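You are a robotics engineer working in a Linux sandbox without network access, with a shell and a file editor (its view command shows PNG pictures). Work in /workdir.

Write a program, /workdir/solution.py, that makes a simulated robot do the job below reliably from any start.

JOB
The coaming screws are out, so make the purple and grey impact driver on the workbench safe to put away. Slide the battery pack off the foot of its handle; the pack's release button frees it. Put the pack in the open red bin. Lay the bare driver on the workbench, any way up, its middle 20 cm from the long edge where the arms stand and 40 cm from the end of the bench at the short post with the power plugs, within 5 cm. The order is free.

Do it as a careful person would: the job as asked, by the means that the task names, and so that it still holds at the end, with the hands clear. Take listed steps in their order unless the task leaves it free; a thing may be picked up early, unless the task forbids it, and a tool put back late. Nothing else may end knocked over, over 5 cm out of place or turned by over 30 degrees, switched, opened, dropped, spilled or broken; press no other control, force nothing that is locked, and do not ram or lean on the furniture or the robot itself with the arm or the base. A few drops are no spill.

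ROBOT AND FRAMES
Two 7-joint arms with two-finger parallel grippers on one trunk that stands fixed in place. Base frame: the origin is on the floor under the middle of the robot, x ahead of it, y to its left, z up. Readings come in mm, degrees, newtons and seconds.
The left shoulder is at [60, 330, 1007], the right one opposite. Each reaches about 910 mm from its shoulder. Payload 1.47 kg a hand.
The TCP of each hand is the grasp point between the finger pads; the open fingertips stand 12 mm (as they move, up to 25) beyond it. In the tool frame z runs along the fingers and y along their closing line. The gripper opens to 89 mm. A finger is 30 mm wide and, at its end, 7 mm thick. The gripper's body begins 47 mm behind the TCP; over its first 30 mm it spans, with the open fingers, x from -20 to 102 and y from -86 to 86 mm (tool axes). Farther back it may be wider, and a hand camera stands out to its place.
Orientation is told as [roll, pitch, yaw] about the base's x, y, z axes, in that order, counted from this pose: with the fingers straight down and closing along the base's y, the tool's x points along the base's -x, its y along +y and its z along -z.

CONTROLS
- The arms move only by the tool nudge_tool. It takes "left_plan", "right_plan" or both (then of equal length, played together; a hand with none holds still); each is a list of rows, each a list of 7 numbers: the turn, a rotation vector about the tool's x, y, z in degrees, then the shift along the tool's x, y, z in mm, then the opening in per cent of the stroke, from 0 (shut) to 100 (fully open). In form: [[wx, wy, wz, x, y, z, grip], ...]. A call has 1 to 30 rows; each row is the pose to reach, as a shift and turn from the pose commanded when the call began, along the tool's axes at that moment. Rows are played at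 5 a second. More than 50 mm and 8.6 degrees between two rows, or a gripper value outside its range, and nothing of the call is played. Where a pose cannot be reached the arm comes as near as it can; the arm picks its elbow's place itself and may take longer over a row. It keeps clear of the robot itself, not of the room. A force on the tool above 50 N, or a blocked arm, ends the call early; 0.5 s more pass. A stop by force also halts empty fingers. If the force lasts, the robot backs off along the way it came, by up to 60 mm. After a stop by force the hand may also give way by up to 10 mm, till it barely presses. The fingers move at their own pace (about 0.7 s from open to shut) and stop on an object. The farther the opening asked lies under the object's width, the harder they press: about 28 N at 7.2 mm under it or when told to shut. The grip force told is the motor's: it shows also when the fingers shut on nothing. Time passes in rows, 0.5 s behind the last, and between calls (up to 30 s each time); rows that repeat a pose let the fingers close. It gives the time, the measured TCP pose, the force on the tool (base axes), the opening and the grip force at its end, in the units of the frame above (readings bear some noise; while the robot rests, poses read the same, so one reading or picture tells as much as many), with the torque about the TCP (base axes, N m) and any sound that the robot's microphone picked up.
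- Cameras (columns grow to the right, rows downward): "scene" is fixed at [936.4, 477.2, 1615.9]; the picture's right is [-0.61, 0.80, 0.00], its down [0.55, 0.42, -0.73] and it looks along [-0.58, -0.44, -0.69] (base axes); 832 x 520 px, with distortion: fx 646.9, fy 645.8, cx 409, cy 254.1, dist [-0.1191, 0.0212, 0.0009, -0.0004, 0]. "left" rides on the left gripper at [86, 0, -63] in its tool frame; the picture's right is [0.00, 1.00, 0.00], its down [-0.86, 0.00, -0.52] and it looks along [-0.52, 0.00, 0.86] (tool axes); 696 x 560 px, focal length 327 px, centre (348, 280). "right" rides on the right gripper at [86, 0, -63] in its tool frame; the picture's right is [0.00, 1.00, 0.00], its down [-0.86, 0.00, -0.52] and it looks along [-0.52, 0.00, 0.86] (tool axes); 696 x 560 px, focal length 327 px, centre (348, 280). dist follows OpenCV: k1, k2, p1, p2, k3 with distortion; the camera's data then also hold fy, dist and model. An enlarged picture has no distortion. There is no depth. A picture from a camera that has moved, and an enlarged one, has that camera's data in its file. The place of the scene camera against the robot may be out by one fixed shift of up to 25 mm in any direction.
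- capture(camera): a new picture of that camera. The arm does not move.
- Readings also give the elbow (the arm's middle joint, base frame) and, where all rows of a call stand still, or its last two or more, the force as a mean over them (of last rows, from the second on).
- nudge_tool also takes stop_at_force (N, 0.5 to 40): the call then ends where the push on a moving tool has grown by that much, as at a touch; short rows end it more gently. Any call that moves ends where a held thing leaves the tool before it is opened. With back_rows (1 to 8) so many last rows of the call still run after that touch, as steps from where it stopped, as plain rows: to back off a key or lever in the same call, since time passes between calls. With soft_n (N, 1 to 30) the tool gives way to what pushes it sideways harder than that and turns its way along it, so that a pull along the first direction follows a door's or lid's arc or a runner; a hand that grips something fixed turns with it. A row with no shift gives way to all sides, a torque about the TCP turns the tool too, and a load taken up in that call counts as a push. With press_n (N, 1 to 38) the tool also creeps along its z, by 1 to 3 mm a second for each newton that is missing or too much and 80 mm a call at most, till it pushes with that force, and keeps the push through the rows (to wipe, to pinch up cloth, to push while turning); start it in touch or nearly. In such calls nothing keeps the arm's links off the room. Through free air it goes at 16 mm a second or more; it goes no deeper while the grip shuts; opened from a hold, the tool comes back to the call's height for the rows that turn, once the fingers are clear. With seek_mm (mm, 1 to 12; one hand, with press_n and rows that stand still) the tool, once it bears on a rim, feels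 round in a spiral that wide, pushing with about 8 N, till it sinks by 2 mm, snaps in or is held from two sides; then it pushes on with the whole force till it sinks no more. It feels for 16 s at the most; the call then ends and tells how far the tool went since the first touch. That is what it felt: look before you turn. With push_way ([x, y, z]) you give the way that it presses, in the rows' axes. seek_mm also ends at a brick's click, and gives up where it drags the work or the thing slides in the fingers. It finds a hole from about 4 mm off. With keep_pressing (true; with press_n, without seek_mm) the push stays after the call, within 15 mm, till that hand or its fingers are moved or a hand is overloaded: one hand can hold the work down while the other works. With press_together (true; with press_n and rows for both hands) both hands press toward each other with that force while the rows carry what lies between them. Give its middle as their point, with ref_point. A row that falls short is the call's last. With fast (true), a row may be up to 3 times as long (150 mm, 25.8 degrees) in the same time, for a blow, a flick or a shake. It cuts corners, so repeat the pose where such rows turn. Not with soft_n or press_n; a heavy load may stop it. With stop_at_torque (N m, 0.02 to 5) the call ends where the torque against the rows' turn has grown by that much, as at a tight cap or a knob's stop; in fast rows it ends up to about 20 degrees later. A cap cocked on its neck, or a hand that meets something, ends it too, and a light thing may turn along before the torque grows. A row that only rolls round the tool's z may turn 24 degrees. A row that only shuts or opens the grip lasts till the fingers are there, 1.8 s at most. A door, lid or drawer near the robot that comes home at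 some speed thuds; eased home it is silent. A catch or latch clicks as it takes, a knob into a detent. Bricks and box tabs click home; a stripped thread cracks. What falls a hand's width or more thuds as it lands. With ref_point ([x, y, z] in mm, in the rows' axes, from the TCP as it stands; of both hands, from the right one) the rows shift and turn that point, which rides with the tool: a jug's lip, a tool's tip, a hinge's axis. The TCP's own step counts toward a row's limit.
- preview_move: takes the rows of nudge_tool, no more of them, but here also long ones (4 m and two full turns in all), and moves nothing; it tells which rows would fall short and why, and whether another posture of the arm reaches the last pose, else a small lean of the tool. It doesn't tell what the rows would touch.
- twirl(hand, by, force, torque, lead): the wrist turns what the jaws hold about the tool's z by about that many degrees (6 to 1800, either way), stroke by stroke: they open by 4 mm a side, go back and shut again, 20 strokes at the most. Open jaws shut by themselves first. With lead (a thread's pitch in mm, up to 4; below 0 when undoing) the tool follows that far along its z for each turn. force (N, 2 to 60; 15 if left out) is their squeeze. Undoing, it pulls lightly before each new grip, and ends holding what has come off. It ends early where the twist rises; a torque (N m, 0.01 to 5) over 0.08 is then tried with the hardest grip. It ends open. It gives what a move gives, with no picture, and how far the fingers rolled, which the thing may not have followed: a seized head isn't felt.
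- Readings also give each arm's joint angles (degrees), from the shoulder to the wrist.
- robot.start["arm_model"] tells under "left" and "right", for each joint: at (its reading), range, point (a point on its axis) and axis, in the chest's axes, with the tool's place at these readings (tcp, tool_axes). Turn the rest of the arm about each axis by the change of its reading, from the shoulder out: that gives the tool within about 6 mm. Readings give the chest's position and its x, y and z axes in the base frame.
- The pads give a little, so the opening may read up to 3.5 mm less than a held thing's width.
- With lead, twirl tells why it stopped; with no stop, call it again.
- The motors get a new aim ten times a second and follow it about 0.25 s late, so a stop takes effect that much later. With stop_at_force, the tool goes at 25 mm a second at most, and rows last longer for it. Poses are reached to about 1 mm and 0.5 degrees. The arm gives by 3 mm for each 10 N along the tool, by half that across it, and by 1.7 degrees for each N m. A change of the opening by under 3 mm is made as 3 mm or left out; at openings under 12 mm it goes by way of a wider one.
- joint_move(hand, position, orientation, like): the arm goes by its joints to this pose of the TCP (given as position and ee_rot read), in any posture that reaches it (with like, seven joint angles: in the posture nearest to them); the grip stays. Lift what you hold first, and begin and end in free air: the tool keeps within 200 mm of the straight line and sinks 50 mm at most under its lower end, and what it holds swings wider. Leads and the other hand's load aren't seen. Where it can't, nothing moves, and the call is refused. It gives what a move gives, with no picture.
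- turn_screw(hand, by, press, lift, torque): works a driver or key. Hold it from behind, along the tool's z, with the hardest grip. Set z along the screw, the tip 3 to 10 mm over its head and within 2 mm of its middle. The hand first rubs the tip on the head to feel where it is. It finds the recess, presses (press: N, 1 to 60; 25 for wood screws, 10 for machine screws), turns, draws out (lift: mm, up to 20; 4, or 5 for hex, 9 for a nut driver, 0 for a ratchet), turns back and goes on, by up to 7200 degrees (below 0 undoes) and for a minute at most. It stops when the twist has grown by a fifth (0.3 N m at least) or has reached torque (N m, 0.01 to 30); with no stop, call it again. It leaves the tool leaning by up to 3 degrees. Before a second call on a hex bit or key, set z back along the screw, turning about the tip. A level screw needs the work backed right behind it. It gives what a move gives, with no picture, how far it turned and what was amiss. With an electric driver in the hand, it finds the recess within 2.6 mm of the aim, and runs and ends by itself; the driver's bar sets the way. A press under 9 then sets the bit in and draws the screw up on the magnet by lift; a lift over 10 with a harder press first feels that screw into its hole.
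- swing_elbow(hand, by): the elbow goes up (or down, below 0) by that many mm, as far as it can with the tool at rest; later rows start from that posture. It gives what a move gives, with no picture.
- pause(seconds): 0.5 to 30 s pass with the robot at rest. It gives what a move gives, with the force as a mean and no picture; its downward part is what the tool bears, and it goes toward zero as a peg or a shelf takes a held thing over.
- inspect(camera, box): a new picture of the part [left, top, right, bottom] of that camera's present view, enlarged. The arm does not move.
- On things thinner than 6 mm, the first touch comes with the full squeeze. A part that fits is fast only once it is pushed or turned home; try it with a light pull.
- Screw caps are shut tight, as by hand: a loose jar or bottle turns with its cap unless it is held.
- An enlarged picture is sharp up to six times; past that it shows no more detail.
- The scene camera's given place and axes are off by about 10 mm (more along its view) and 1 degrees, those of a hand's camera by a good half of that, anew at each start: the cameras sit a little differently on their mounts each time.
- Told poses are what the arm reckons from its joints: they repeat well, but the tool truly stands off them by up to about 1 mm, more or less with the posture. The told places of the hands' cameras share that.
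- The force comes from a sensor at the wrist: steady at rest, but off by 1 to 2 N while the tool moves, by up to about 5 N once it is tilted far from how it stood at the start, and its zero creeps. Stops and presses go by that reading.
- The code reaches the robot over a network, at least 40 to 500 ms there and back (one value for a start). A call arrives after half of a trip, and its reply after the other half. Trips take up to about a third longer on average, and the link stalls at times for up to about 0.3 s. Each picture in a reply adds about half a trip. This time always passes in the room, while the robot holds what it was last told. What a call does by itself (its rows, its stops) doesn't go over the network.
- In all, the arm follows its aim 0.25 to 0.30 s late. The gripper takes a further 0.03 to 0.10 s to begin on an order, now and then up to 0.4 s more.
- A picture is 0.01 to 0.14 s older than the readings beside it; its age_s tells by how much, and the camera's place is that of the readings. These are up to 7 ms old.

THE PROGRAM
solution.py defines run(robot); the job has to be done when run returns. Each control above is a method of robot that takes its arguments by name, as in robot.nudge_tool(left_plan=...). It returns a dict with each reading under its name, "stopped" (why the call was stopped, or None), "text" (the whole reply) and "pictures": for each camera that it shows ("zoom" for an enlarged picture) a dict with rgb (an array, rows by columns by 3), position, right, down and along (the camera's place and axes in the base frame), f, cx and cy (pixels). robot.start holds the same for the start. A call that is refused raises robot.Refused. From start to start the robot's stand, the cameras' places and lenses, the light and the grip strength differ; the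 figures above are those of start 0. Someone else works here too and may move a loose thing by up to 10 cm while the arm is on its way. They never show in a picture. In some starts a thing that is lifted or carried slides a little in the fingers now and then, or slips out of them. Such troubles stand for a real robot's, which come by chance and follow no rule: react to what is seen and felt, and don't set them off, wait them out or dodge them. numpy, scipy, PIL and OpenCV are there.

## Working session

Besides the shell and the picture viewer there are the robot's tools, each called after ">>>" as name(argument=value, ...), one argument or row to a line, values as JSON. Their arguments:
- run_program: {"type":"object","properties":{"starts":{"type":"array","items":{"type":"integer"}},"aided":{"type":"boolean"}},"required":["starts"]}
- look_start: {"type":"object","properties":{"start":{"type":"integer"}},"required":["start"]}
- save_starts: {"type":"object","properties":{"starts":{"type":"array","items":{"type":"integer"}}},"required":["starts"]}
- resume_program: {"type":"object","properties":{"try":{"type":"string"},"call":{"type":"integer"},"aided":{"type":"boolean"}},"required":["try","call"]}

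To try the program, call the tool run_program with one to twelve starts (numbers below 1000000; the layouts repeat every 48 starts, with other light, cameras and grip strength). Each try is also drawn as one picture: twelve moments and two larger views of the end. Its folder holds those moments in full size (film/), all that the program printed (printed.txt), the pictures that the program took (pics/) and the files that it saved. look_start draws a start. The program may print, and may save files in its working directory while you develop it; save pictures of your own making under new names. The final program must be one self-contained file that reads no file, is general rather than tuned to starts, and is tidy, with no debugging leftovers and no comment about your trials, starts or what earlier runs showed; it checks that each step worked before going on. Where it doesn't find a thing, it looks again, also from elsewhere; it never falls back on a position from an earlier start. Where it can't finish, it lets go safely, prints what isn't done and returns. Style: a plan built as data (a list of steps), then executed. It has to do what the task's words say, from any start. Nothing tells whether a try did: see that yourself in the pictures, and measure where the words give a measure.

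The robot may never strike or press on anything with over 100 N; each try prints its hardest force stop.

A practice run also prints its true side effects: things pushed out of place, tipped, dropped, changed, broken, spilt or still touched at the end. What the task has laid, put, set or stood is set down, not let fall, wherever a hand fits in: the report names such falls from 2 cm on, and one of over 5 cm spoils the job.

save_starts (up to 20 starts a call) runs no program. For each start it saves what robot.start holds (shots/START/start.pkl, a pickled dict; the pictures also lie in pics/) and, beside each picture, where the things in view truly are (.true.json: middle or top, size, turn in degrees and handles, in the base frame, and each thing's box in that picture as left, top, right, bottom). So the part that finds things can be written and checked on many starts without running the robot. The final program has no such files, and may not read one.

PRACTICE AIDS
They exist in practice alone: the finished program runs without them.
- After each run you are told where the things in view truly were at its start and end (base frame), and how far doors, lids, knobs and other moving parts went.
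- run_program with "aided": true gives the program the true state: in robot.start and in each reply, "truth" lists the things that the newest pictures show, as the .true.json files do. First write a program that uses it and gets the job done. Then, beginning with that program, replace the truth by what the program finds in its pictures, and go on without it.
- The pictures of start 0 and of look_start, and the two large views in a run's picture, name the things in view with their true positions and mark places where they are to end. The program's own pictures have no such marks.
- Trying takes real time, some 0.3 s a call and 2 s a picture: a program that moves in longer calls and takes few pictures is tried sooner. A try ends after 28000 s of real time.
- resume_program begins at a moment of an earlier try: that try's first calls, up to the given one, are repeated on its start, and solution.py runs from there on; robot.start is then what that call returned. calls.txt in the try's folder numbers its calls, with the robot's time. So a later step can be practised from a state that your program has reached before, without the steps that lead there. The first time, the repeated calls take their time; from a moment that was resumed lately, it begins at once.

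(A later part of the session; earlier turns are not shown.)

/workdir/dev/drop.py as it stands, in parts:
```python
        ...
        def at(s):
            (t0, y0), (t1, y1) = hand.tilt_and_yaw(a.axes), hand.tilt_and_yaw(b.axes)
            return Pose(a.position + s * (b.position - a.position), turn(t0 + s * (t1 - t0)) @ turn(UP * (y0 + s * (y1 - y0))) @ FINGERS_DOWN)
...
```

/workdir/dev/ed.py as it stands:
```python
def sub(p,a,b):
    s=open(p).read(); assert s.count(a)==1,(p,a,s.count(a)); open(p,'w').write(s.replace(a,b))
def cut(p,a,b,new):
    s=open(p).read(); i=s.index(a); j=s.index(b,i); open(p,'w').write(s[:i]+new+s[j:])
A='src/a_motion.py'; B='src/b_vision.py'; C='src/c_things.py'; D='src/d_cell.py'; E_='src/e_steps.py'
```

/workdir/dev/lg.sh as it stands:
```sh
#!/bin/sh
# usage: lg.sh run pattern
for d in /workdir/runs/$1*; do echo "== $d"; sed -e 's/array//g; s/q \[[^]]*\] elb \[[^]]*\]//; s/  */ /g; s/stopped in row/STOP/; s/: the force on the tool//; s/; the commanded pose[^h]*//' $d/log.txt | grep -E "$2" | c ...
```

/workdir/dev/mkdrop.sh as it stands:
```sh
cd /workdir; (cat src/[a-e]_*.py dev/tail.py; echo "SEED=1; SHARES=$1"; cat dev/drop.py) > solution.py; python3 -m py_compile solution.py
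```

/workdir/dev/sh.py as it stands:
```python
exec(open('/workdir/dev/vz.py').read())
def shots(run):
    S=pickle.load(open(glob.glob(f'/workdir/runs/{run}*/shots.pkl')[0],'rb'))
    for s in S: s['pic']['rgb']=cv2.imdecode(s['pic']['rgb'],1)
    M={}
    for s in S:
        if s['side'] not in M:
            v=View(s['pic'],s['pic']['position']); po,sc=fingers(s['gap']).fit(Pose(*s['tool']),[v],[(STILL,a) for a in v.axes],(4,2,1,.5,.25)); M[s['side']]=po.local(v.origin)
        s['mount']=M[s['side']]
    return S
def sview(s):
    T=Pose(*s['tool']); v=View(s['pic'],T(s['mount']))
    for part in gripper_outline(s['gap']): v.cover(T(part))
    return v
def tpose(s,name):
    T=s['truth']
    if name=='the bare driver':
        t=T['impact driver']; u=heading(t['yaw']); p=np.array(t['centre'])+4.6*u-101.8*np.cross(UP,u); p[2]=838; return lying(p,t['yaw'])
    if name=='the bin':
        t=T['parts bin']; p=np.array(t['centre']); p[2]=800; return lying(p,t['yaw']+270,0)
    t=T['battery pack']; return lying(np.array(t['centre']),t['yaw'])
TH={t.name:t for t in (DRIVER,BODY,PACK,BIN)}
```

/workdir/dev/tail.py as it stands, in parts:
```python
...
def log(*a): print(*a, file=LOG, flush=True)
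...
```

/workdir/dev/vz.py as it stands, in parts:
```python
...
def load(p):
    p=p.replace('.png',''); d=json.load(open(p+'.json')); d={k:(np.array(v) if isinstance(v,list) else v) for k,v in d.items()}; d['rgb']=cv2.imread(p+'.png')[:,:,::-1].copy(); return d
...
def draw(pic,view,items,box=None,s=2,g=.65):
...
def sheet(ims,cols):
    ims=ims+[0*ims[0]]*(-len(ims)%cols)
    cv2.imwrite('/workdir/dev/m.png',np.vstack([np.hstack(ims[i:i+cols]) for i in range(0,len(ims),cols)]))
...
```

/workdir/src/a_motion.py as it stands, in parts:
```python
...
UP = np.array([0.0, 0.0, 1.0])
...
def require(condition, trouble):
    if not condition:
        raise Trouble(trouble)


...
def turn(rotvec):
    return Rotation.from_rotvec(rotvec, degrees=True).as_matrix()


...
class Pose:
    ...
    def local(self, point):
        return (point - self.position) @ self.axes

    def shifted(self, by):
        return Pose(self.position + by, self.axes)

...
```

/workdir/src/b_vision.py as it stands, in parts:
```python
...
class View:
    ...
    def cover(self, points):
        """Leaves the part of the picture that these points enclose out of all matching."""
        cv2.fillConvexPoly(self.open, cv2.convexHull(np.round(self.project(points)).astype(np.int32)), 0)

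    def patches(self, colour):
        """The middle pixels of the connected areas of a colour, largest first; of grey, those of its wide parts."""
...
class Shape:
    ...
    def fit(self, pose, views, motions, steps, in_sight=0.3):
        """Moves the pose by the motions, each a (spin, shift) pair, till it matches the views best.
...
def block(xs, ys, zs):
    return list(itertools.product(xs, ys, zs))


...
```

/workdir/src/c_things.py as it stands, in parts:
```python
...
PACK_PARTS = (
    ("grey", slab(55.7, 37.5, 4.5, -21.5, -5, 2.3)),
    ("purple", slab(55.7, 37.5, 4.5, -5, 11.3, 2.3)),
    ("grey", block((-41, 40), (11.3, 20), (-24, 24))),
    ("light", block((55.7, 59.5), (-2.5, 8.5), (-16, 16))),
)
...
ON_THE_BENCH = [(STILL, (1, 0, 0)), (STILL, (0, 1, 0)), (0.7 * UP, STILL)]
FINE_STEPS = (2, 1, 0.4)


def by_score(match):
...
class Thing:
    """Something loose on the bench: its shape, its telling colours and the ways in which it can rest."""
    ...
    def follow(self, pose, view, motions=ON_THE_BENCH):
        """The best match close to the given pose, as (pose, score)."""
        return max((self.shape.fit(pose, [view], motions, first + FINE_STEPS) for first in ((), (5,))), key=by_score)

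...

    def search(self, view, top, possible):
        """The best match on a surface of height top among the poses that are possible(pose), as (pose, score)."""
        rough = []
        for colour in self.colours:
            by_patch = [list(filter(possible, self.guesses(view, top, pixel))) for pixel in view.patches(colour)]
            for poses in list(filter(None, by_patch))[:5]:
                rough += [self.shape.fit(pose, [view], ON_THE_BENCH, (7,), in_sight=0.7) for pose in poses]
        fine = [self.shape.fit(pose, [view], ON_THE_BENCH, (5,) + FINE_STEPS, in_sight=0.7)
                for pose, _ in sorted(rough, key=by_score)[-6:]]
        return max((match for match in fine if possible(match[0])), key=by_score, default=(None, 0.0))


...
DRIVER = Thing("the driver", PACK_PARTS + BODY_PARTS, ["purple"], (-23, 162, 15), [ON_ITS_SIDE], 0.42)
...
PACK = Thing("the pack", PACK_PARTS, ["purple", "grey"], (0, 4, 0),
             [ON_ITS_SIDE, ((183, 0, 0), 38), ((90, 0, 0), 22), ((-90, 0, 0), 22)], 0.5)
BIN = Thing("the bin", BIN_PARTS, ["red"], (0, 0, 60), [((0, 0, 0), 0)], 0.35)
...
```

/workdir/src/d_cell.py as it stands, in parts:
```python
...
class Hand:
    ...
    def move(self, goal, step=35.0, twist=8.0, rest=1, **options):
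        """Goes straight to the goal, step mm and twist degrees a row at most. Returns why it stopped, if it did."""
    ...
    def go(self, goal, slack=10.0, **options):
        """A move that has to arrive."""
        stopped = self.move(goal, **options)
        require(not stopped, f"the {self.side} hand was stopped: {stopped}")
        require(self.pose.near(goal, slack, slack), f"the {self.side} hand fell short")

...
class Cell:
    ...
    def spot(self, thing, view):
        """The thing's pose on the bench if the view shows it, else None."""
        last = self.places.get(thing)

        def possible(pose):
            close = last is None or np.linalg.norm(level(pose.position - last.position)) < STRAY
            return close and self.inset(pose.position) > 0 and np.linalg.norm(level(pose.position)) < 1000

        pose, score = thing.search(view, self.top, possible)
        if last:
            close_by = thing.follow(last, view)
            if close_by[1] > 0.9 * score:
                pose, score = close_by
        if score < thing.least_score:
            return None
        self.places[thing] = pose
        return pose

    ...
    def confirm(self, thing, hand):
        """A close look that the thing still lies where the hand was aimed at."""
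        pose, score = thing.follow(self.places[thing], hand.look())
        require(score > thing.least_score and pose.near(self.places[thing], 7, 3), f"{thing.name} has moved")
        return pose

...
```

>>> resume_program(
  try="runs/027_start17",
  call=86,
  aided=true,
)

```text
start 17: the program crashed; ended at 217 s after 26 calls; force stops 0; side effects: none; picture: runs/029_start17/film.png
truly, at the start (base frame, mm): impact driver middle [596.0, -33.0, 832.0], turned 44.0 degrees; battery pack middle [670.0, -103.0, 838.0], turned 44.0 degrees; parts bin middle [520.0, 250.0, 862.0], turned -180.0 degrees; impact driver chuck middle [596.0, 50.0, 829.0], turned to -0.0 degrees (shut 0.0, open 360.0); impact driver direction switch middle [575.0, -15.0, 835.0], slid to -4.0 (shut -4.0, open 4.0); impact driver trigger middle [600.0, -11.0, 832.0], slid to -0.0 (shut 0.0, open 8.0)
truly, at the end (base frame, mm): impact driver middle [656.0, -105.0, 831.0], turned -117.0 degrees; battery pack middle [517.0, 32.0, 838.0], turned -88.0 degrees; parts bin middle [520.0, 250.0, 862.0], turned -180.0 degrees; staging bench top top [596.0, -20.0, 800.0], turned 90.0 degrees; impact driver pack release button middle [523.0, -25.0, 837.0], slid to -0.0 (shut 0.0, open 4.0); impact driver trigger middle [659.0, -127.0, 831.0], slid to -0.0 (shut 0.0, open 8.0); impact driver direction switch middle [681.0, -115.0, 834.0], slid to -3.9 (shut -4.0, open 4.0); impact driver chuck middle [682.0, -184.0, 828.0], turned to -0.0 degrees (shut 0.0, open 360.0); forward toe rail middle [838.0, -352.0, 819.0], turned 90.0 degrees; wooden wedge middle [720.0, 340.0, 809.0], turned -180.0 degrees
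truly, parts that move: impact driver chuck turns from 0 (shut) to 360 (open) degrees: -0 at the start, -0 to -0 on the way, -0 at the end; impact driver direction switch slides from -4 (shut) to 4 (open) mm: -4 at the start, -4 to -3.9 on the way, -3.9 at the end; impact driver trigger slides from 0 (shut) to 8 (open) mm: -0 at the start, -0 to -0 on the way, -0 at the end; impact driver pack release button slides from 0 (shut) to 4 (open) mm: -0 at the start, -0 to -0 on the way, -0 at the end
top 799.9 cams [ 2.1  1.  -3.3] [ 5.1 -0.2 -5.8] presses 0
Traceback (most recent call last):
  File "solution.py", line 1005, in run
    try: _run(robot)
         ~~~~^^^^^^^
  File "solution.py", line 1037, in scenario
    hand.go(at(max(0, share - .2)))
    ~~~~~~~^^^^^^^^^^^^^^^^^^^^^^^^
  File "solution.py", line 472, in go
    require(not stopped, f"the {self.side} hand was stopped: {stopped}")
    ~~~~~~~^^^^^^^^^^^^^^^^^^^^^^^^^^^^^^^^^^^^^^^^^^^^^^^^^^^^^^^^^^^^^
  File "solution.py", line 31, in require
    raise Trouble(trouble)
<run_path>.Trouble: the left hand was stopped: stopped in row 7 (left hand): the held thing left the tool; the commanded pose is now the measured one
```

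```bash
cd /workdir && sh dev/lg.sh 029 "\*|search.*pack|STOP" 120 | cut -c1-120
```

```text
== /workdir/runs/029_start17
 * bench [ 371.6 -695.9 800. ] -1.0 0 [-13.4 -5.9 0. ]
173 nudge r [ 487. -369. 812.] yaw -140 F [-0.2 -0.6 0.6] g 88.7 STOP 18 (right hand) changed by as much as was askedhe 
 search #7 the pack 0.61 (([ 497., -106., 838.]), 54) err u 0.1 v 1.0 yaw 179.0 tilt 86
 search #8 the pack 0.66 (([ 497., -107., 838.]), 55) err u 0.9 v 2.3 yaw 179.8 tilt 86
 * room 13.530674710303465
 search #9 the pack 0.66 (([ 497., -107., 838.]), 55) err u 0.5 v 2.0 yaw -179.9 tilt 86
217 nudge l [ 504. 19. 1030.] yaw 98 F [ 0.2 -0.6 0.1] g 7.6 STOP 7 (left hand): the held thing left the toolhe measured
```

```bash
cd /workdir && python3 - <<'E'
exec(open('dev/ed.py').read())
p='dev/drop.py'
sub(p,'hand.go(at(max(0, share - .2)))','hand.move(at(max(0, share - .2)))')
E
sh dev/mkdrop.sh "[.55,.6,.62,.65,.68]"
```

```text
(no output)
```

>>> resume_program(
  try="runs/027_start17",
  call=86,
  aided=true,
)

```text
start 17: the program ran to its end; ended at 333 s after 87 calls; force stops 0; side effects: battery was dropped, not set down; battery pack was let fall 18 cm into its place; picture: runs/030_start17/film.png
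truly, at the start (base frame, mm): impact driver middle [596.0, -33.0, 832.0], turned 44.0 degrees; battery pack middle [670.0, -103.0, 838.0], turned 44.0 degrees; parts bin middle [520.0, 250.0, 862.0], turned -180.0 degrees; impact driver chuck middle [596.0, 50.0, 829.0], turned to -0.0 degrees (shut 0.0, open 360.0); impact driver direction switch middle [575.0, -15.0, 835.0], slid to -4.0 (shut -4.0, open 4.0); impact driver trigger middle [600.0, -11.0, 832.0], slid to -0.0 (shut 0.0, open 8.0)
truly, at the end (base frame, mm): impact driver middle [656.0, -105.0, 831.0], turned -117.0 degrees; battery pack middle [453.0, -50.0, 822.0], turned 53.0 degrees; parts bin middle [520.0, 253.0, 862.0], turned 180.0 degrees; staging bench top top [596.0, -20.0, 800.0], turned 90.0 degrees; impact driver pack release button middle [487.0, -5.0, 825.0], slid to -0.0 (shut 0.0, open 4.0); wooden wedge middle [720.0, 340.0, 809.0], turned -180.0 degrees; impact driver chuck middle [682.0, -184.0, 828.0], turned to -0.0 degrees (shut 0.0, open 360.0); wooden wedge middle [720.0, 386.0, 809.0], turned -180.0 degrees; impact driver trigger middle [659.0, -127.0, 831.0], slid to -0.0 (shut 0.0, open 8.0); wooden wedge middle [720.0, 432.0, 809.0], turned -180.0 degrees; impact driver direction switch middle [681.0, -115.0, 834.0], slid to -3.9 (shut -4.0, open 4.0); forward toe rail middle [838.0, -352.0, 819.0], turned 90.0 degrees; old bronze screw middle [694.0, 530.0, 809.0], turned 102.0 degrees
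truly, parts that move: impact driver chuck turns from 0 (shut) to 360 (open) degrees: -0 at the start, -0 to -0 on the way, -0 at the end; impact driver direction switch slides from -4 (shut) to 4 (open) mm: -4 at the start, -4 to -3.9 on the way, -3.9 at the end; impact driver trigger slides from 0 (shut) to 8 (open) mm: -0 at the start, -0 to -0 on the way, -0 at the end; impact driver pack release button slides from 0 (shut) to 4 (open) mm: -0 at the start, -0 to -0 on the way, -0 at the end
trouble the left hand was stopped: stopped in row 4 (left hand): the held thing left the tool; the commanded pose is now the measured one
trouble the pack has moved
trouble the pack has moved
trouble the pack has moved
gave up
top 800.0 cams [ 2.1  1.  -3.3] [ 5.  -0.2 -5.6] presses 0
```

```bash
cd /workdir && sh dev/lg.sh 030 "\*|search.*pack|STOP" 120 | cut -c1-120
```

```text
== /workdir/runs/030_start17
 * bench [ 374.8 -696. 800. ] -0.5 0 [-10.2 -6. 0. ]
173 nudge r [ 488. -366. 812.] yaw -140 F [-0.2 -0.3 0.4] g 88.7 STOP 18 (right hand) changed by as much as was askedhe 
 search #7 the pack 0.60 (([ 497., -106., 838.]), 54) err u 0.2 v 1.3 yaw 178.7 tilt 86
 search #8 the pack 0.65 (([ 497., -107., 838.]), 55) err u 0.9 v 2.2 yaw 180.0 tilt 86
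 * room 13.808838246963454
 search #9 the pack 0.66 (([ 497., -107., 838.]), 55) err u 0.8 v 2.2 yaw 179.8 tilt 86
216 nudge l [ 497. -107. 924.] yaw 55 F [ 0.5 -0.6 0. ] g 0.0 STOP 4 (left hand): the held thing left the toolhe measure
 * TROUBLE the left hand was stopped: STOP 4 (left hand): the held thing left the toolhe measured one
 * hidden floor 0.0
 search #13 the pack 0.67 (([ 501., -111., 838.]), 55) err u 0.9 v 1.6 yaw -179.6 tilt 86
 * room 13.080342079488481
 search #14 the pack 0.67 (([ 501., -111., 838.]), 55) err u 0.9 v 1.3 yaw -179.6 tilt 86
 * DROP 0.55 [453.0, -50.0, 822.0] 53.0 180
 * hidden floor 0.0
 search #19 the pack 0.59 (([451., -38., 822.]), -127) err u 8.6 v 8.8 yaw -179.7 tilt 180
 search #20 the pack 0.57 (([451., -50., 822.]), 53) err u -1.3 v 1.9 yaw 0.0 tilt 180
 * room 31.740754932132116
 search #21 the pack 0.56 (([455., -54., 822.]), 52) err u -2.0 v -4.2 yaw -1.0 tilt 180
 * TROUBLE the pack has moved
 * hidden floor 0.0
 search #25 the pack 0.56 (([453., -52., 822.]), -127) err u -1.5 v -0.8 yaw -180.0 tilt 180
 * room 28.854153533606212
 search #26 the pack 0.56 (([455., -54., 822.]), -127) err u -1.9 v -4.5 yaw 179.6 tilt 180
 * TROUBLE the pack has moved
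 * hidden floor 0.0
 search #30 the pack 0.57 (([455., -54., 822.]), 53) err u -1.8 v -4.3 yaw -0.4 tilt 180
 * room 28.667238120521084
 search #31 the pack 0.56 (([456., -54., 822.]), -127) err u -1.6 v -4.5 yaw 179.6 tilt 180
 * TROUBLE the pack has moved
 * hidden floor 0.0
```

```bash
cd /workdir && cat > dev/t26.py <<'E'
exec(open('/workdir/dev/sh.py').read())
S=shots('030'); ims=[]
for i in [19,20,21,22,27]:
    s=S[i]; v=sview(s); t=s['truth']['battery pack']
    for u in s['uses']: print(i,u[0],u[2][0],u[2][1][2].round(1),round(u[3],2))
    tp=Pose(t['centre'],turn(UP*t['yaw'])@turn((90,0,0))); po,sc=PACK.follow(tp,v); print('   true start',po.position,round(sc,2))
    u=s['uses'][0]
    if i!=27:
        ims.append(draw(s['pic'],v,[(PACK.shape,Pose(*u[2]))],box='auto',s=2)(190,190)); ims.append(draw(s['pic'],v,[(PACK.shape,tp)],box='auto',s=2)(190,190))
sheet(ims,4)
E
python3 dev/t26.py
```

```text
19 search [451.2 -37.8 822. ] [ 0. -1.  0.] 0.59
19 follow [522.9 158.9 838. ] [ 0.  -0.1 -1. ] 0.08
   true start [452. -51. 822.] 0.54
20 search [450.7 -49.9 822. ] [0. 1. 0.] 0.57
20 follow [449.8 -45.2 822. ] [ 0. -1.  0.] 0.54
   true start [450.6 -50.  822. ] 0.57
21 search [455.1 -54.1 822. ] [0. 1. 0.] 0.56
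21 follow [451.8 -47.6 822. ] [ 0. -1.  0.] 0.53
   true start [455. -54. 822.] 0.56
22 follow [450.  -48.4 822. ] [ 0. -1.  0.] 0.46
   true start [452.  -51.6 822. ] 0.53
27 follow [450.  -48.8 822. ] [ 0. -1.  0.] 0.46
   true start [452. -52. 822.] 0.52
```

View /workdir/dev/m.png

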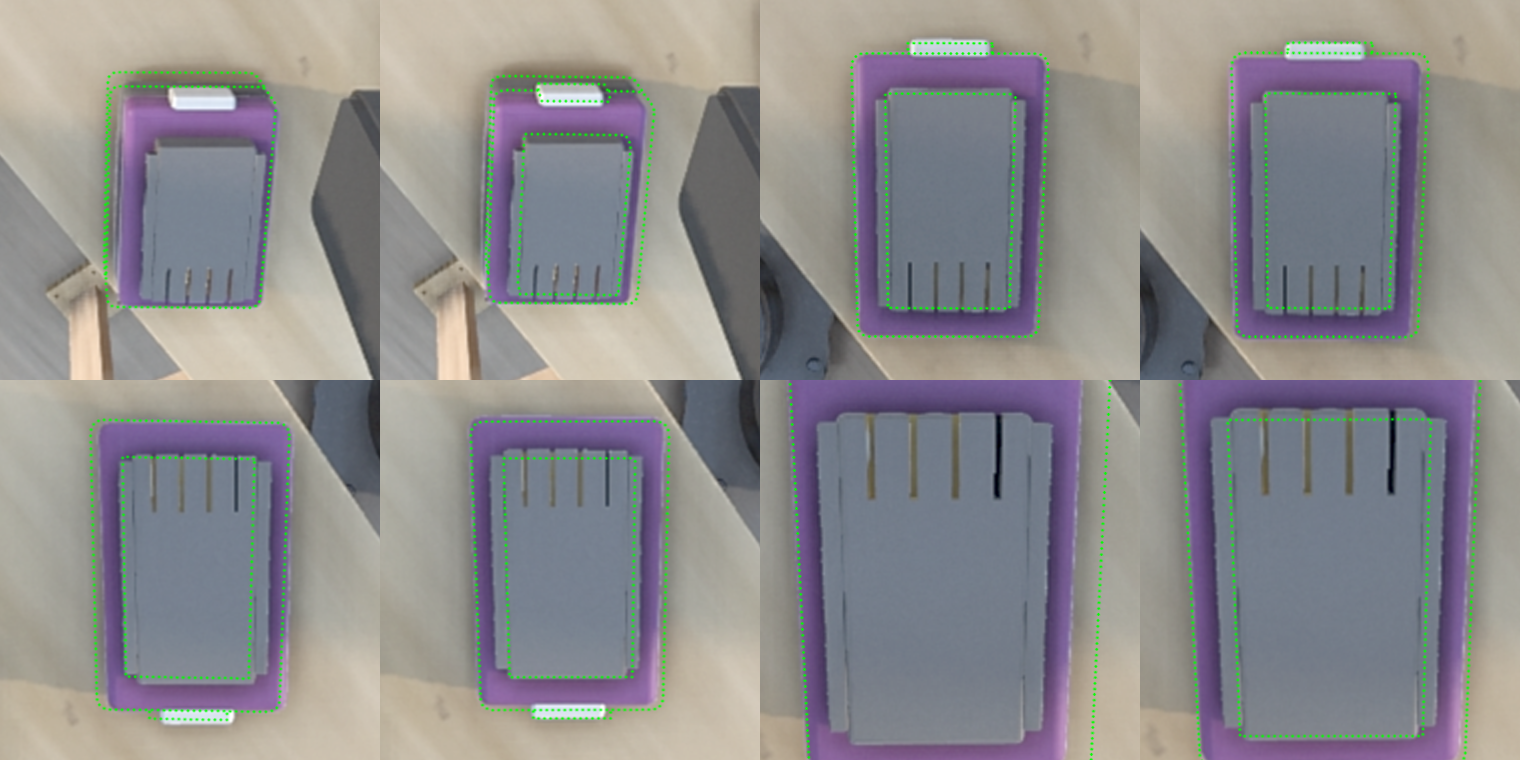

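```bash
cd /workdir && cat > dev/t27.py <<'E'
exec(open('/workdir/dev/sh.py').read())
P=list(PACK_PARTS)
V={'old':P,'wide':P[:2]+[("grey",block((-41,40),(11.3,20),(-28,28)))]+P[3:],
 'rails':P[:2]+[("grey",block((-42,41),(11.3,21),(-23,23))),("grey",block((-40,38),(15.5,21),(-28,28)))]+P[3:],
 'wide21':P[:2]+[("grey",block((-42,40),(11.3,21.5),(-27.5,27.5)))]+P[3:]}
cases=[]
S=shots('030')
for i in [19,20,21,22,27]: cases.append(('up',S[i],(90,0,0),(-90,0,0)))
for i in [8,9,10,13,15]: cases.append(('side',S[i],(-3,0,0),None))
S=shots('027_start19')
for i in [29,31,32]: cases.append(('down',S[i],(-90,0,0),(90,0,0)))
for i in [19,25,26]: cases.append(('side',S[i],(-3,0,0),None))
for name,parts in V.items():
    T=Thing('p',parts,[],(0,0,0),[],0); out=[]
    for kind,s,rest,wrong in cases:
        v=sview(s); t=s['truth']['battery pack']
        tp=Pose(t['centre'],turn(UP*t['yaw'])@turn(rest)); po,sc=T.follow(tp,v)
        w=T.follow(Pose(t['centre'],turn(UP*t['yaw'])@turn(wrong)),v)[1] if wrong else 0
        out.append(f"{kind[0]} {sc:.2f}/{w:.2f} {np.linalg.norm(po.position-tp.position):.1f}")
    print(name,' | '.join(out))
E
python3 dev/t27.py
cat > dev/t28.py <<'E'
exec(open('/workdir/dev/sh.py').read())
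ims=[]
for run,i in [('027_start19',33),('027_start14',32),('027_start14',33)]:
    s=shots(run)[i]; v=sview(s); T=Pose(*s['tool']); box=tpose(s,'the bin')
    a=BIN.follow(box,v)[1],BIN.search(v,800,lambda p:True)
    v.cover(T(block((-60,60),(-s['gap']/2,s['gap']/2),(0,55))))
    b=BIN.follow(box,v)[1],BIN.search(v,800,lambda p:True)
    for f,(po,sc) in (a,b): print(run,round(f,2),round(sc,2),po.position-box.position)
    im=draw(s['pic'],v,[(BIN.shape,box)],s=1); im[v.open==0]//=2; ims.append(cv2.resize(im,None,fx=.7,fy=.7))
sheet(ims,3)
E
python3 dev/t28.py
```

```text
old u 0.54/0.58 1.4 | u 0.57/0.54 2.4 | u 0.56/0.53 4.5 | u 0.53/0.47 1.9 | u 0.52/0.47 2.2 | s 0.65/0.00 2.4 | s 0.65/0.00 2.4 | s 0.64/0.00 1.6 | s 0.66/0.00 1.9 | s 0.63/0.00 1.0 | d 0.58/0.33 1.1 | d 0.60/0.36 2.8 | d 0.64/0.33 1.5 | s 0.60/0.00 0.7 | s 0.67/0.00 1.8 | s 0.59/0.00 2.0
wide u 0.59/0.58 1.7 | u 0.63/0.54 2.4 | u 0.64/0.53 2.0 | u 0.61/0.47 1.9 | u 0.60/0.47 2.2 | s 0.64/0.00 2.9 | s 0.64/0.00 2.9 | s 0.64/0.00 1.5 | s 0.66/0.00 1.9 | s 0.64/0.00 1.4 | d 0.58/0.33 1.1 | d 0.60/0.35 2.8 | d 0.64/0.34 1.5 | s 0.59/0.00 0.6 | s 0.68/0.00 1.8 | s 0.61/0.00 2.0
rails u 0.58/0.58 4.1 | u 0.59/0.54 2.4 | u 0.58/0.53 1.6 | u 0.57/0.47 1.2 | u 0.57/0.47 1.2 | s 0.64/0.00 2.6 | s 0.64/0.00 3.0 | s 0.66/0.00 1.5 | s 0.65/0.00 1.9 | s 0.65/0.00 1.0 | d 0.58/0.34 1.1 | d 0.60/0.34 2.8 | d 0.64/0.34 1.5 | s 0.60/0.00 0.8 | s 0.66/0.00 1.7 | s 0.61/0.00 1.6
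wide21 u 0.60/0.58 2.4 | u 0.64/0.54 2.0 | u 0.65/0.53 1.6 | u 0.63/0.47 1.2 | u 0.62/0.47 1.2 | s 0.64/0.00 2.6 | s 0.64/0.00 3.0 | s 0.65/0.00 1.6 | s 0.66/0.00 1.9 | s 0.64/0.00 1.0 | d 0.58/0.33 1.1 | d 0.60/0.35 2.8 | d 0.64/0.35 1.5 | s 0.60/0.00 0.6 | s 0.65/0.00 1.7 | s 0.59/0.00 1.6
027_start19 0.46 0.4 [-2.  -8.2  0. ]
027_start19 0.54 0.14 [-27.1 -99.9   0. ]
027_start14 0.52 0.52 [0.1 0.1 0. ]
027_start14 0.63 0.58 [ 0.  -0.4  0. ]
027_start14 0.58 0.57 [-0.9  0.8  0. ]
027_start14 0.71 0.19 [  0.6 -73.1   0. ]
```

View /workdir/dev/m.png

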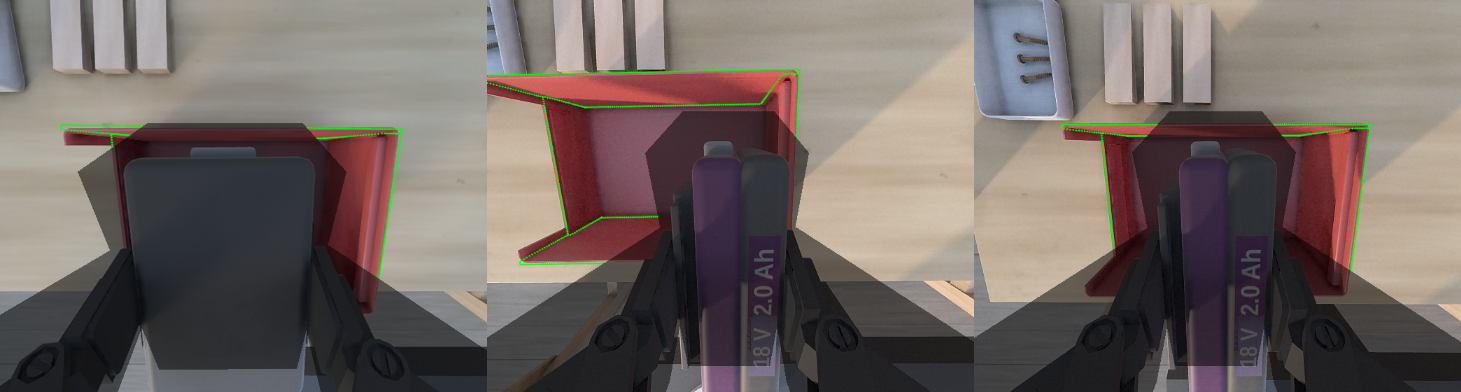

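```bash
cd /workdir && python3 - <<'E'
exec(open('dev/ed.py').read())
sub(C,'block((-41, 40), (11.3, 20), (-24, 24))','block((-42, 40), (11.3, 21.5), (-27.5, 27.5))')
cut(C,'    def search(self','        fine = [','''    def search(self, view, top, possible, last=None):
        """The best match that is possible(pose), as (pose, score): on patches of its colours, or round its last pose."""
        guesses = [last.shifted(shift) for shift in block(NEARBY, NEARBY, [0])] if last else []
        for colour in self.colours:
            by_patch = [list(filter(possible, self.guesses(view, top, pixel))) for pixel in view.patches(colour)]
            guesses += itertools.chain(*list(filter(None, by_patch))[:5])
        rough = [self.shape.fit(pose, [view], ON_THE_BENCH, (7,), in_sight=0.7) for pose in guesses]
''')
sub(C,'FINE_STEPS = (2, 1, 0.4)\n','FINE_STEPS = (2, 1, 0.4)\nNEARBY = range(-80, 81, 40)\n')
cut(D,'        pose, score = thing.search','        if score < thing','''        pose, score = thing.search(view, self.top, possible, last)
        if last:
            pose, score = max((pose, score), thing.follow(last, view), key=by_score)
''')
sub(D,'require(score > thing.least_score and pose.near','require(score > 0.42 and pose.near')
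E
cat > dev/t29.py <<'E'
exec(open('/workdir/dev/sh.py').read())
for run in ['026_start6','026_start8','026_start9','026_start10','026_start12','026_start13','027_start14','027_start15','027_start16','027_start17','027_start18','027_start19','027_start20','027_start21']:
    S=shots(run)
    s=[s for s in S if [u[:2] for u in s['uses']]==[('follow','the driver')]][-1]
    u=s['uses'][0]; tp=tpose(s,'the driver'); v=sview(s)
    po,sc=DRIVER.follow(Pose(*u[2]).shifted([1.5,-2,0]),v)
    f=lambda p:tp.local(p((61.5,9.5,0)))[:2]-[61.5,9.5]
    print(run,round(u[3],2),f(Pose(*u[2])),round(sc,2),f(po))
E
python3 dev/t29.py; sh dev/mkdrop.sh "[.55,.6,.62,.65,.68]"
```

```text
026_start6 0.52 [1.3 1.1] 0.52 [1.4 1. ]
026_start8 0.51 [0.8 1.4] 0.51 [0.9 1.6]
026_start9 0.54 [ 1.4 -1. ] 0.54 [ 1.3 -0.9]
026_start10 0.54 [ 0.8 -0.5] 0.54 [ 0.8 -0.6]
026_start12 0.57 [0.5 0.7] 0.58 [0.4 0.8]
026_start13 0.62 [0.9 0.2] 0.61 [0.9 0.3]
027_start14 0.55 [1.1 0.7] 0.55 [0.9 0.5]
027_start15 0.56 [0.  0.6] 0.57 [-0.   0.6]
027_start16 0.53 [1.1 0.8] 0.54 [1.1 0.8]
027_start17 0.59 [ 0.  -2.5] 0.59 [ 0.1 -2.6]
027_start18 0.6 [0.1 0.6] 0.6 [0.  0.5]
027_start19 0.51 [0.5 0.1] 0.51 [0.7 0.7]
027_start20 0.59 [0.1 0.5] 0.59 [0.2 0.4]
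027_start21 0.54 [0.  0.7] 0.54 [0.2 0.6]
```

>>> resume_program(
  try="runs/027_start17",
  call=86,
  aided=true,
)

```text
start 17: the program crashed; ended at 566 s after 197 calls; force stops 0; side effects: battery was dropped, not set down; battery pack was let fall 16 cm into its place; picture: runs/031_start17/film.png
truly, at the start (base frame, mm): impact driver middle [596.0, -33.0, 832.0], turned 44.0 degrees; battery pack middle [670.0, -103.0, 838.0], turned 44.0 degrees; parts bin middle [520.0, 250.0, 862.0], turned -180.0 degrees; impact driver chuck middle [596.0, 50.0, 829.0], turned to -0.0 degrees (shut 0.0, open 360.0); impact driver direction switch middle [575.0, -15.0, 835.0], slid to -4.0 (shut -4.0, open 4.0); impact driver trigger middle [600.0, -11.0, 832.0], slid to -0.0 (shut 0.0, open 8.0)
truly, at the end (base frame, mm): impact driver middle [656.0, -105.0, 831.0], turned -117.0 degrees; battery pack middle [493.0, 21.0, 822.0], turned 77.0 degrees; parts bin middle [521.0, 259.0, 862.0], turned 180.0 degrees; staging bench top top [596.0, -20.0, 800.0], turned 90.0 degrees; impact driver trigger middle [659.0, -127.0, 831.0], slid to -0.0 (shut 0.0, open 8.0); impact driver direction switch middle [681.0, -115.0, 834.0], slid to -3.9 (shut -4.0, open 4.0); impact driver chuck middle [682.0, -184.0, 828.0], turned to -0.0 degrees (shut 0.0, open 360.0); forward toe rail middle [838.0, -352.0, 819.0], turned 90.0 degrees; wooden wedge middle [720.0, 340.0, 809.0], turned -180.0 degrees
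truly, parts that move: impact driver chuck turns from 0 (shut) to 360 (open) degrees: -0 at the start, -0 to -0 on the way, -0 at the end; impact driver direction switch slides from -4 (shut) to 4 (open) mm: -4 at the start, -4 to -3.9 on the way, -3.9 at the end; impact driver trigger slides from 0 (shut) to 8 (open) mm: -0 at the start, -0 to -0 on the way, -0 at the end; impact driver pack release button slides from 0 (shut) to 4 (open) mm: -0 at the start, -0 to -0 on the way, -0 at the end
e measured one
trouble the pack has moved
trouble the left hand was stopped: stopped in row 5 (left hand): the held thing left the tool; the commanded pose is now the measured one
trouble the left hand was stopped: stopped in row 7 (left hand): the held thing left the tool; the commanded pose is now the measured one
trouble the left hand fell short
top 799.8 cams [ 2.1  1.  -3.3] [ 5.  -0.2 -5.6] presses 0
Traceback (most recent call last):
  File "solution.py", line 1023, in scenario
    pack = cell.grasp(PACK, hand, free_grasp(cell), (28, 82))
                                  ~~~~~~~~~~^^^^^^
  File "solution.py", line 855, in free_grasp
    pack = cell.hover(PACK, hand, pack_grasp(cell.places[PACK].position - hand.shoulder))
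  File "solution.py", line 591, in hover
    hand.travel(tool.shifted(-back * tool.axes[:, 2]))
    ~~~~~~~~~~~^^^^^^^^^^^^^^^^^^^^^^^^^^^^^^^^^^^^^^^
  File "solution.py", line 495, in travel
    self.go(goal, slack=40)
    ~~~~~~~^^^^^^^^^^^^^^^^
  File "solution.py", line 474, in go
    require(self.pose.near(goal, slack, slack), f"the {self.side} hand fell short")
    ~~~~~~~^^^^^^^^^^^^^^^^^^^^^^^^^^^^^^^^^^^^^^^^^^^^^^^^^^^^^^^^^^^^^^^^^^^^^^^^
  File "solution.py", line 31, in require
    raise Trouble(trouble)
<run_path>.Trouble: the left hand fell short

During handling of the above exception, another exception occurred:

Traceback (most recent call last):
  File "solution.py", line 1004, in run
    try: _run(robot)
         ~~~~^^^^^^^
  File "solution.py", line 1027, in scenario
    print('trouble', t); log('  * TROUBLE', t); cell.clear_hands()
                                                ~~~~~~~~~~~~~~~~^^
  File "solution.py", line 633, in clear_hands
    hand.park()
    ~~~~~~~~~^^
  File "solution.py", line 528, in park
    self.travel(self.lookouts()[0])
    ~~~~~~~~~~~^^^^^^^^^^^^^^^^^^^^
  File "solution.py", line 495, in travel
    self.go(goal, slack=40)
    ~~~~~~~^^^^^^^^^^^^^^^^
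  File "solution.py", line 474, in go
    require(self.pose.near(goal, slack, slack), f"the {self.side} hand fell short")
    ~~~~~~~^^^^^^^^^^^^^^^^^^^^^^^^^^^^^^^^^^^^^^^^^^^^^^^^^^^^^^^^^^^^^^^^^^^^^^^^
  File "solution.py", line 31, in require
    raise Trouble(trouble)
<run_path>.Trouble: the left hand fell short
```

```bash
cd /workdir && sh dev/lg.sh 031 "\*|search.*pack|STOP" 110 | cut -c1-110
```

```text
== /workdir/runs/031_start17
 * bench [ 374.8 -696. 800. ] -0.5 0 [-10.2 -6. 0. ]
173 nudge r [ 489. -366. 812.] yaw -140 F [-0.2 -0.2 0.6] g 88.7 STOP 19 (right hand) changed by as much as wa
 search #7 the pack 0.62 (([ 496., -106., 838.]), 54) err u 0.4 v 0.5 yaw 178.8 tilt 86
 search #8 the pack 0.66 (([ 498., -107., 838.]), 55) err u 0.5 v 2.3 yaw 179.5 tilt 86
 * room 13.112295043973688
 search #9 the pack 0.66 (([ 498., -107., 838.]), 55) err u 0.5 v 2.5 yaw 179.8 tilt 86
215 nudge l [ 498. -107. 948.] yaw 55 F [ 0.5 -0.3 0. ] g 0.0 STOP 6 (left hand): the held thing left the tool
 * TROUBLE the left hand was stopped: STOP 6 (left hand): the held thing left the toolhe measured one
 * hidden floor 0.0
 search #13 the pack 0.65 (([ 505., -110., 838.]), 56) err u 1.0 v 2.2 yaw -179.5 tilt 86
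 * room 8.05290322354459
 * room 4.129174593513447
248 nudge l [ 505. -105. 903.] yaw 280 F [-0.2 -0.2 0.1] g 0.0 STOP 4 (left hand) changed by as much as was as
 * drawn [-0.2 1. 0. ] [-0.1 -4.2 7.6] [-10.1 64.1 2.5]
 search #14 the pack 0.66 (([501., -53., 838.]), 58) err u 1.1 v 1.4 yaw 179.9 tilt 86
 * room 19.554601012274425
 search #15 the pack 0.63 (([501., -53., 838.]), 58) err u 0.7 v 1.9 yaw 179.9 tilt 86
 * DROP 0.55 [474.0, 3.0, 822.0] 56.0 180
 * hidden floor 0.0
 search #20 the pack 0.63 (([472., 3., 822.]), 56) err u -1.0 v 1.9 yaw -0.2 tilt 180
 search #21 the pack 0.65 (([472., 4., 822.]), -124) err u -0.8 v 2.3 yaw 179.5 tilt 180
 * room 35.192878210731166
 search #22 the pack 0.66 (([474., 2., 822.]), 56) err u -0.4 v -0.7 yaw -0.3 tilt 180
316 nudge l [475. 3. 900.] yaw 56 F [ 1. -0.5 -0.2] g 0.0 STOP 5 (left hand): the held thing left the toolhe m
 * TROUBLE the left hand was stopped: STOP 5 (left hand): the held thing left the toolhe measured one
 * hidden floor 0.0
 search #26 the pack 0.66 (([475., 1., 822.]), 56) err u -0.6 v -1.1 yaw -0.2 tilt 180
 * room 31.36141704492397
 search #27 the pack 0.66 (([474., 0., 822.]), 56) err u -1.1 v -1.1 yaw -0.2 tilt 180
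 * TROUBLE the pack has moved
 * hidden floor 0.0
 search #31 the pack 0.67 (([447., -96., 822.]), 57) err u -1.4 v -1.2 yaw 1.1 tilt 180
 search #32 the pack 0.66 (([447., -95., 822.]), 56) err u -0.8 v -0.3 yaw 0.4 tilt 180
 * room 21.093218965954115
 search #33 the pack 0.66 (([446., -95., 822.]), -124) err u -1.7 v -0.1 yaw -179.5 tilt 180
 * DROP 0.6 [518.0, -18.0, 822.0] -86.0 0
 * hidden floor 0.0
 search #38 the pack 0.51 (([516., -17., 822.]), -86) err u -0.7 v -2.4 yaw 0.0 tilt 0
 search #39 the pack 0.57 (([519., -19., 822.]), 94) err u 1.2 v 0.8 yaw -179.7 tilt 0
 * room 14.827570206977384
 search #40 the pack 0.57 (([519., -19., 822.]), 94) err u 1.3 v 0.9 yaw -179.7 tilt 0
 * DROP 0.62 [470.0, 10.0, 822.0] 32.0 180
 * hidden floor 0.0
 search #45 the pack 0.61 (([467., 12., 822.]), 32) err u -1.6 v 3.0 yaw 0.3 tilt 180
 search #46 the pack 0.65 (([468., 11., 822.]), -148) err u -0.9 v 1.8 yaw -179.7 tilt 180
 * room 46.93808174710219
 search #47 the pack 0.65 (([468., 11., 822.]), -148) err u -1.2 v 2.0 yaw -179.7 tilt 180
 * DROP 0.65 [529.0, 12.0, 822.0] 79.0 0
 * hidden floor 0.0
 search #52 the pack 0.54 (([528., 13., 822.]), 80) err u 0.6 v 1.3 yaw 0.7 tilt 0
 search #53 the pack 0.57 (([530., 10., 822.]), -100) err u -1.6 v -1.4 yaw -179.4 tilt 0
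 * room 23.31289122160217
 search #54 the pack 0.58 (([530., 10., 822.]), -101) err u -1.7 v -1.4 yaw -179.7 tilt 0
480 nudge l [530. 10. 915.] yaw 79 F [ 0.6 -0.7 -0.5] g 0.0 STOP 5 (left hand): the held thing left the toolhe
 * TROUBLE the left hand was stopped: STOP 5 (left hand): the held thing left the toolhe measured one
 * hidden floor 0.0
 search #58 the pack 0.59 (([530., 4., 822.]), -101) err u -1.1 v -1.3 yaw -180.0 tilt 0
 * room 17.455451205780893
 search #59 the pack 0.58 (([530., 4., 822.]), -101) err u -1.2 v -0.8 yaw -179.7 tilt 0
512 nudge l [530. 4. 937.] yaw 79 F [ 0.1 -0.5 -0.8] g 23.2 STOP 7 (left hand): the held thing left the toolhe
 * TROUBLE the left hand was stopped: STOP 7 (left hand): the held thing left the toolhe measured one
518 nudge l [530. 3. 872.] yaw 79 F [-0.2 0.1 0.9] g 0.0 STOP 20 (left hand) changed by as much as was askedhe
 * hidden floor 0.0
 search #63 the pack 0.58 (([541., -2., 822.]), 79) err u -0.9 v -1.2 yaw 0.2 tilt 0
 * room 7.082660543577328
 * room -1.4828718759819495
554 nudge l [536. 0. 870.] yaw -20 F [-0.5 -0.7 -0.3] g 0.0 STOP 5 (left hand) changed by as much as was asked
 * drawn [-0.9 0.3 0. ] [ 1.9 -3.1 7. ] [-62.9 22.2 2.8]
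 * TROUBLE the left hand fell short
```

```bash
cd /workdir && tail -16 runs/031_start17/log.txt | sed -e 's/array//g; s/  */ /g' | cut -c1-150; python3 - <<'E'
import pickle
s=pickle.load(open('/workdir/shots/0/start.pkl','rb'))
for side in ('left','right'):
    m=s['arm_model'][side]
    print(side,[j['range'] for j in (m['joints'] if isinstance(m,dict) else m)])
E
python3 - <<'E'
import re,glob,numpy as np
for side in 'lr':
    Q=[];Y=[]
    for f in glob.glob('/workdir/runs/02[67]*/log.txt'):
        for l in open(f):
            m=re.match(r'\d+ \w+ '+side+r' .*yaw (-?\d+).* q \[([^]]*)\]',l)
            if m: Q.append([int(x) for x in m[2].split()]);Y.append(int(m[1]))
    Q=np.array(Q);print(side,Q.min(0),Q.max(0),min(Y),max(Y))
E
```

```text
 * room -1.4828718759819495
543 nudge l [537. 5. 999.] yaw 316 F [-0.4 -0.7 0.2] g 0.0 q [ 55 12 -22 101 4 57 168] elb [ 139 252 1283] 
545 nudge l [536. -1. 998.] yaw 340 F [-1. -1.3 -0.5] g 0.0 q [ 96 30 -74 99 31 63 175] elb [ 94 167 1254] 
546 swing l [537. -0. 998.] yaw 340 F [-1.1 -0.9 -0.7] g 0.0 q [ 96 30 -74 99 31 63 175] elb [ 94 167 1254] 
552 nudge l [536. 0. 880.] yaw -20 F [-1.4 -0.4 -0.9] g 0.0 q [ 92 39 -66 108 43 50 168] elb [ 102 129 1223] 
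554 nudge l [536. 0. 870.] yaw -20 F [-0.5 -0.7 -0.3] g 0.0 q [ 91 39 -64 108 44 49 168] elb [ 103 126 1220] stopped in row 5 (left hand): the force o
557 nudge l [474. 22. 871.] yaw -20 F [ 1.9 -3.1 7. ] g 0.0 q [108 31 -75 124 41 42 170] elb [ 57 159 1251] 
 * drawn [-0.9 0.3 0. ] [ 1.9 -3.1 7. ] [-62.9 22.2 2.8]
559 nudge l [474. 22. 871.] yaw -20 F [ 0.5 -1.6 2. ] g 22.0 q [108 31 -75 124 41 42 170] elb [ 56 159 1251] 
560 nudge l [462. 27. 915.] yaw -20 F [-0.6 -0.8 -1.2] g 22.0 q [119 36 -89 123 44 52 167] elb [ 21 152 1242] 
562 nudge l [462. 27. 994.] yaw -20 F [-0.8 -0.5 -0.3] g 88.7 q [ 123 39 -101 116 41 65 168] elb [ 7 156 1242] 
563 swing l [462. 27. 994.] yaw -20 F [-1. -1. -0.1] g 88.7 q [ 126 32 -100 116 35 62 173] elb [ 15 178 1259] 
564 nudge l [470. 41. 997.] yaw 9 F [-0.5 -1.1 -0.3] g 88.7 q [ 92 94 -128 110 91 123 175] elb [ 91 34 1020] 
 * TROUBLE the left hand fell short
565 swing l [469. 41. 997.] yaw 9 F [-0.3 -0.8 -0.5] g 88.7 q [ 94 90 -125 110 88 119 175] elb [ 81 34 1034] 
566 nudge l [469. 42. 997.] yaw 9 F [-0.4 -0.8 -0.4] g 88.7 q [ 94 91 -125 110 88 119 175] elb [ 81 34 1034] 
l [   0  -43  -37   54  -34   18 -109] [ 51  40  55 155  32  92 112] 44 240
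r [   0  -33  -73   39  -16   29 -144] [ 79  51   7 147  62  97  64] -230 0Traceback (most recent call last):
  File "<stdin>", line 5, in <module>
KeyError: 'joints'
```

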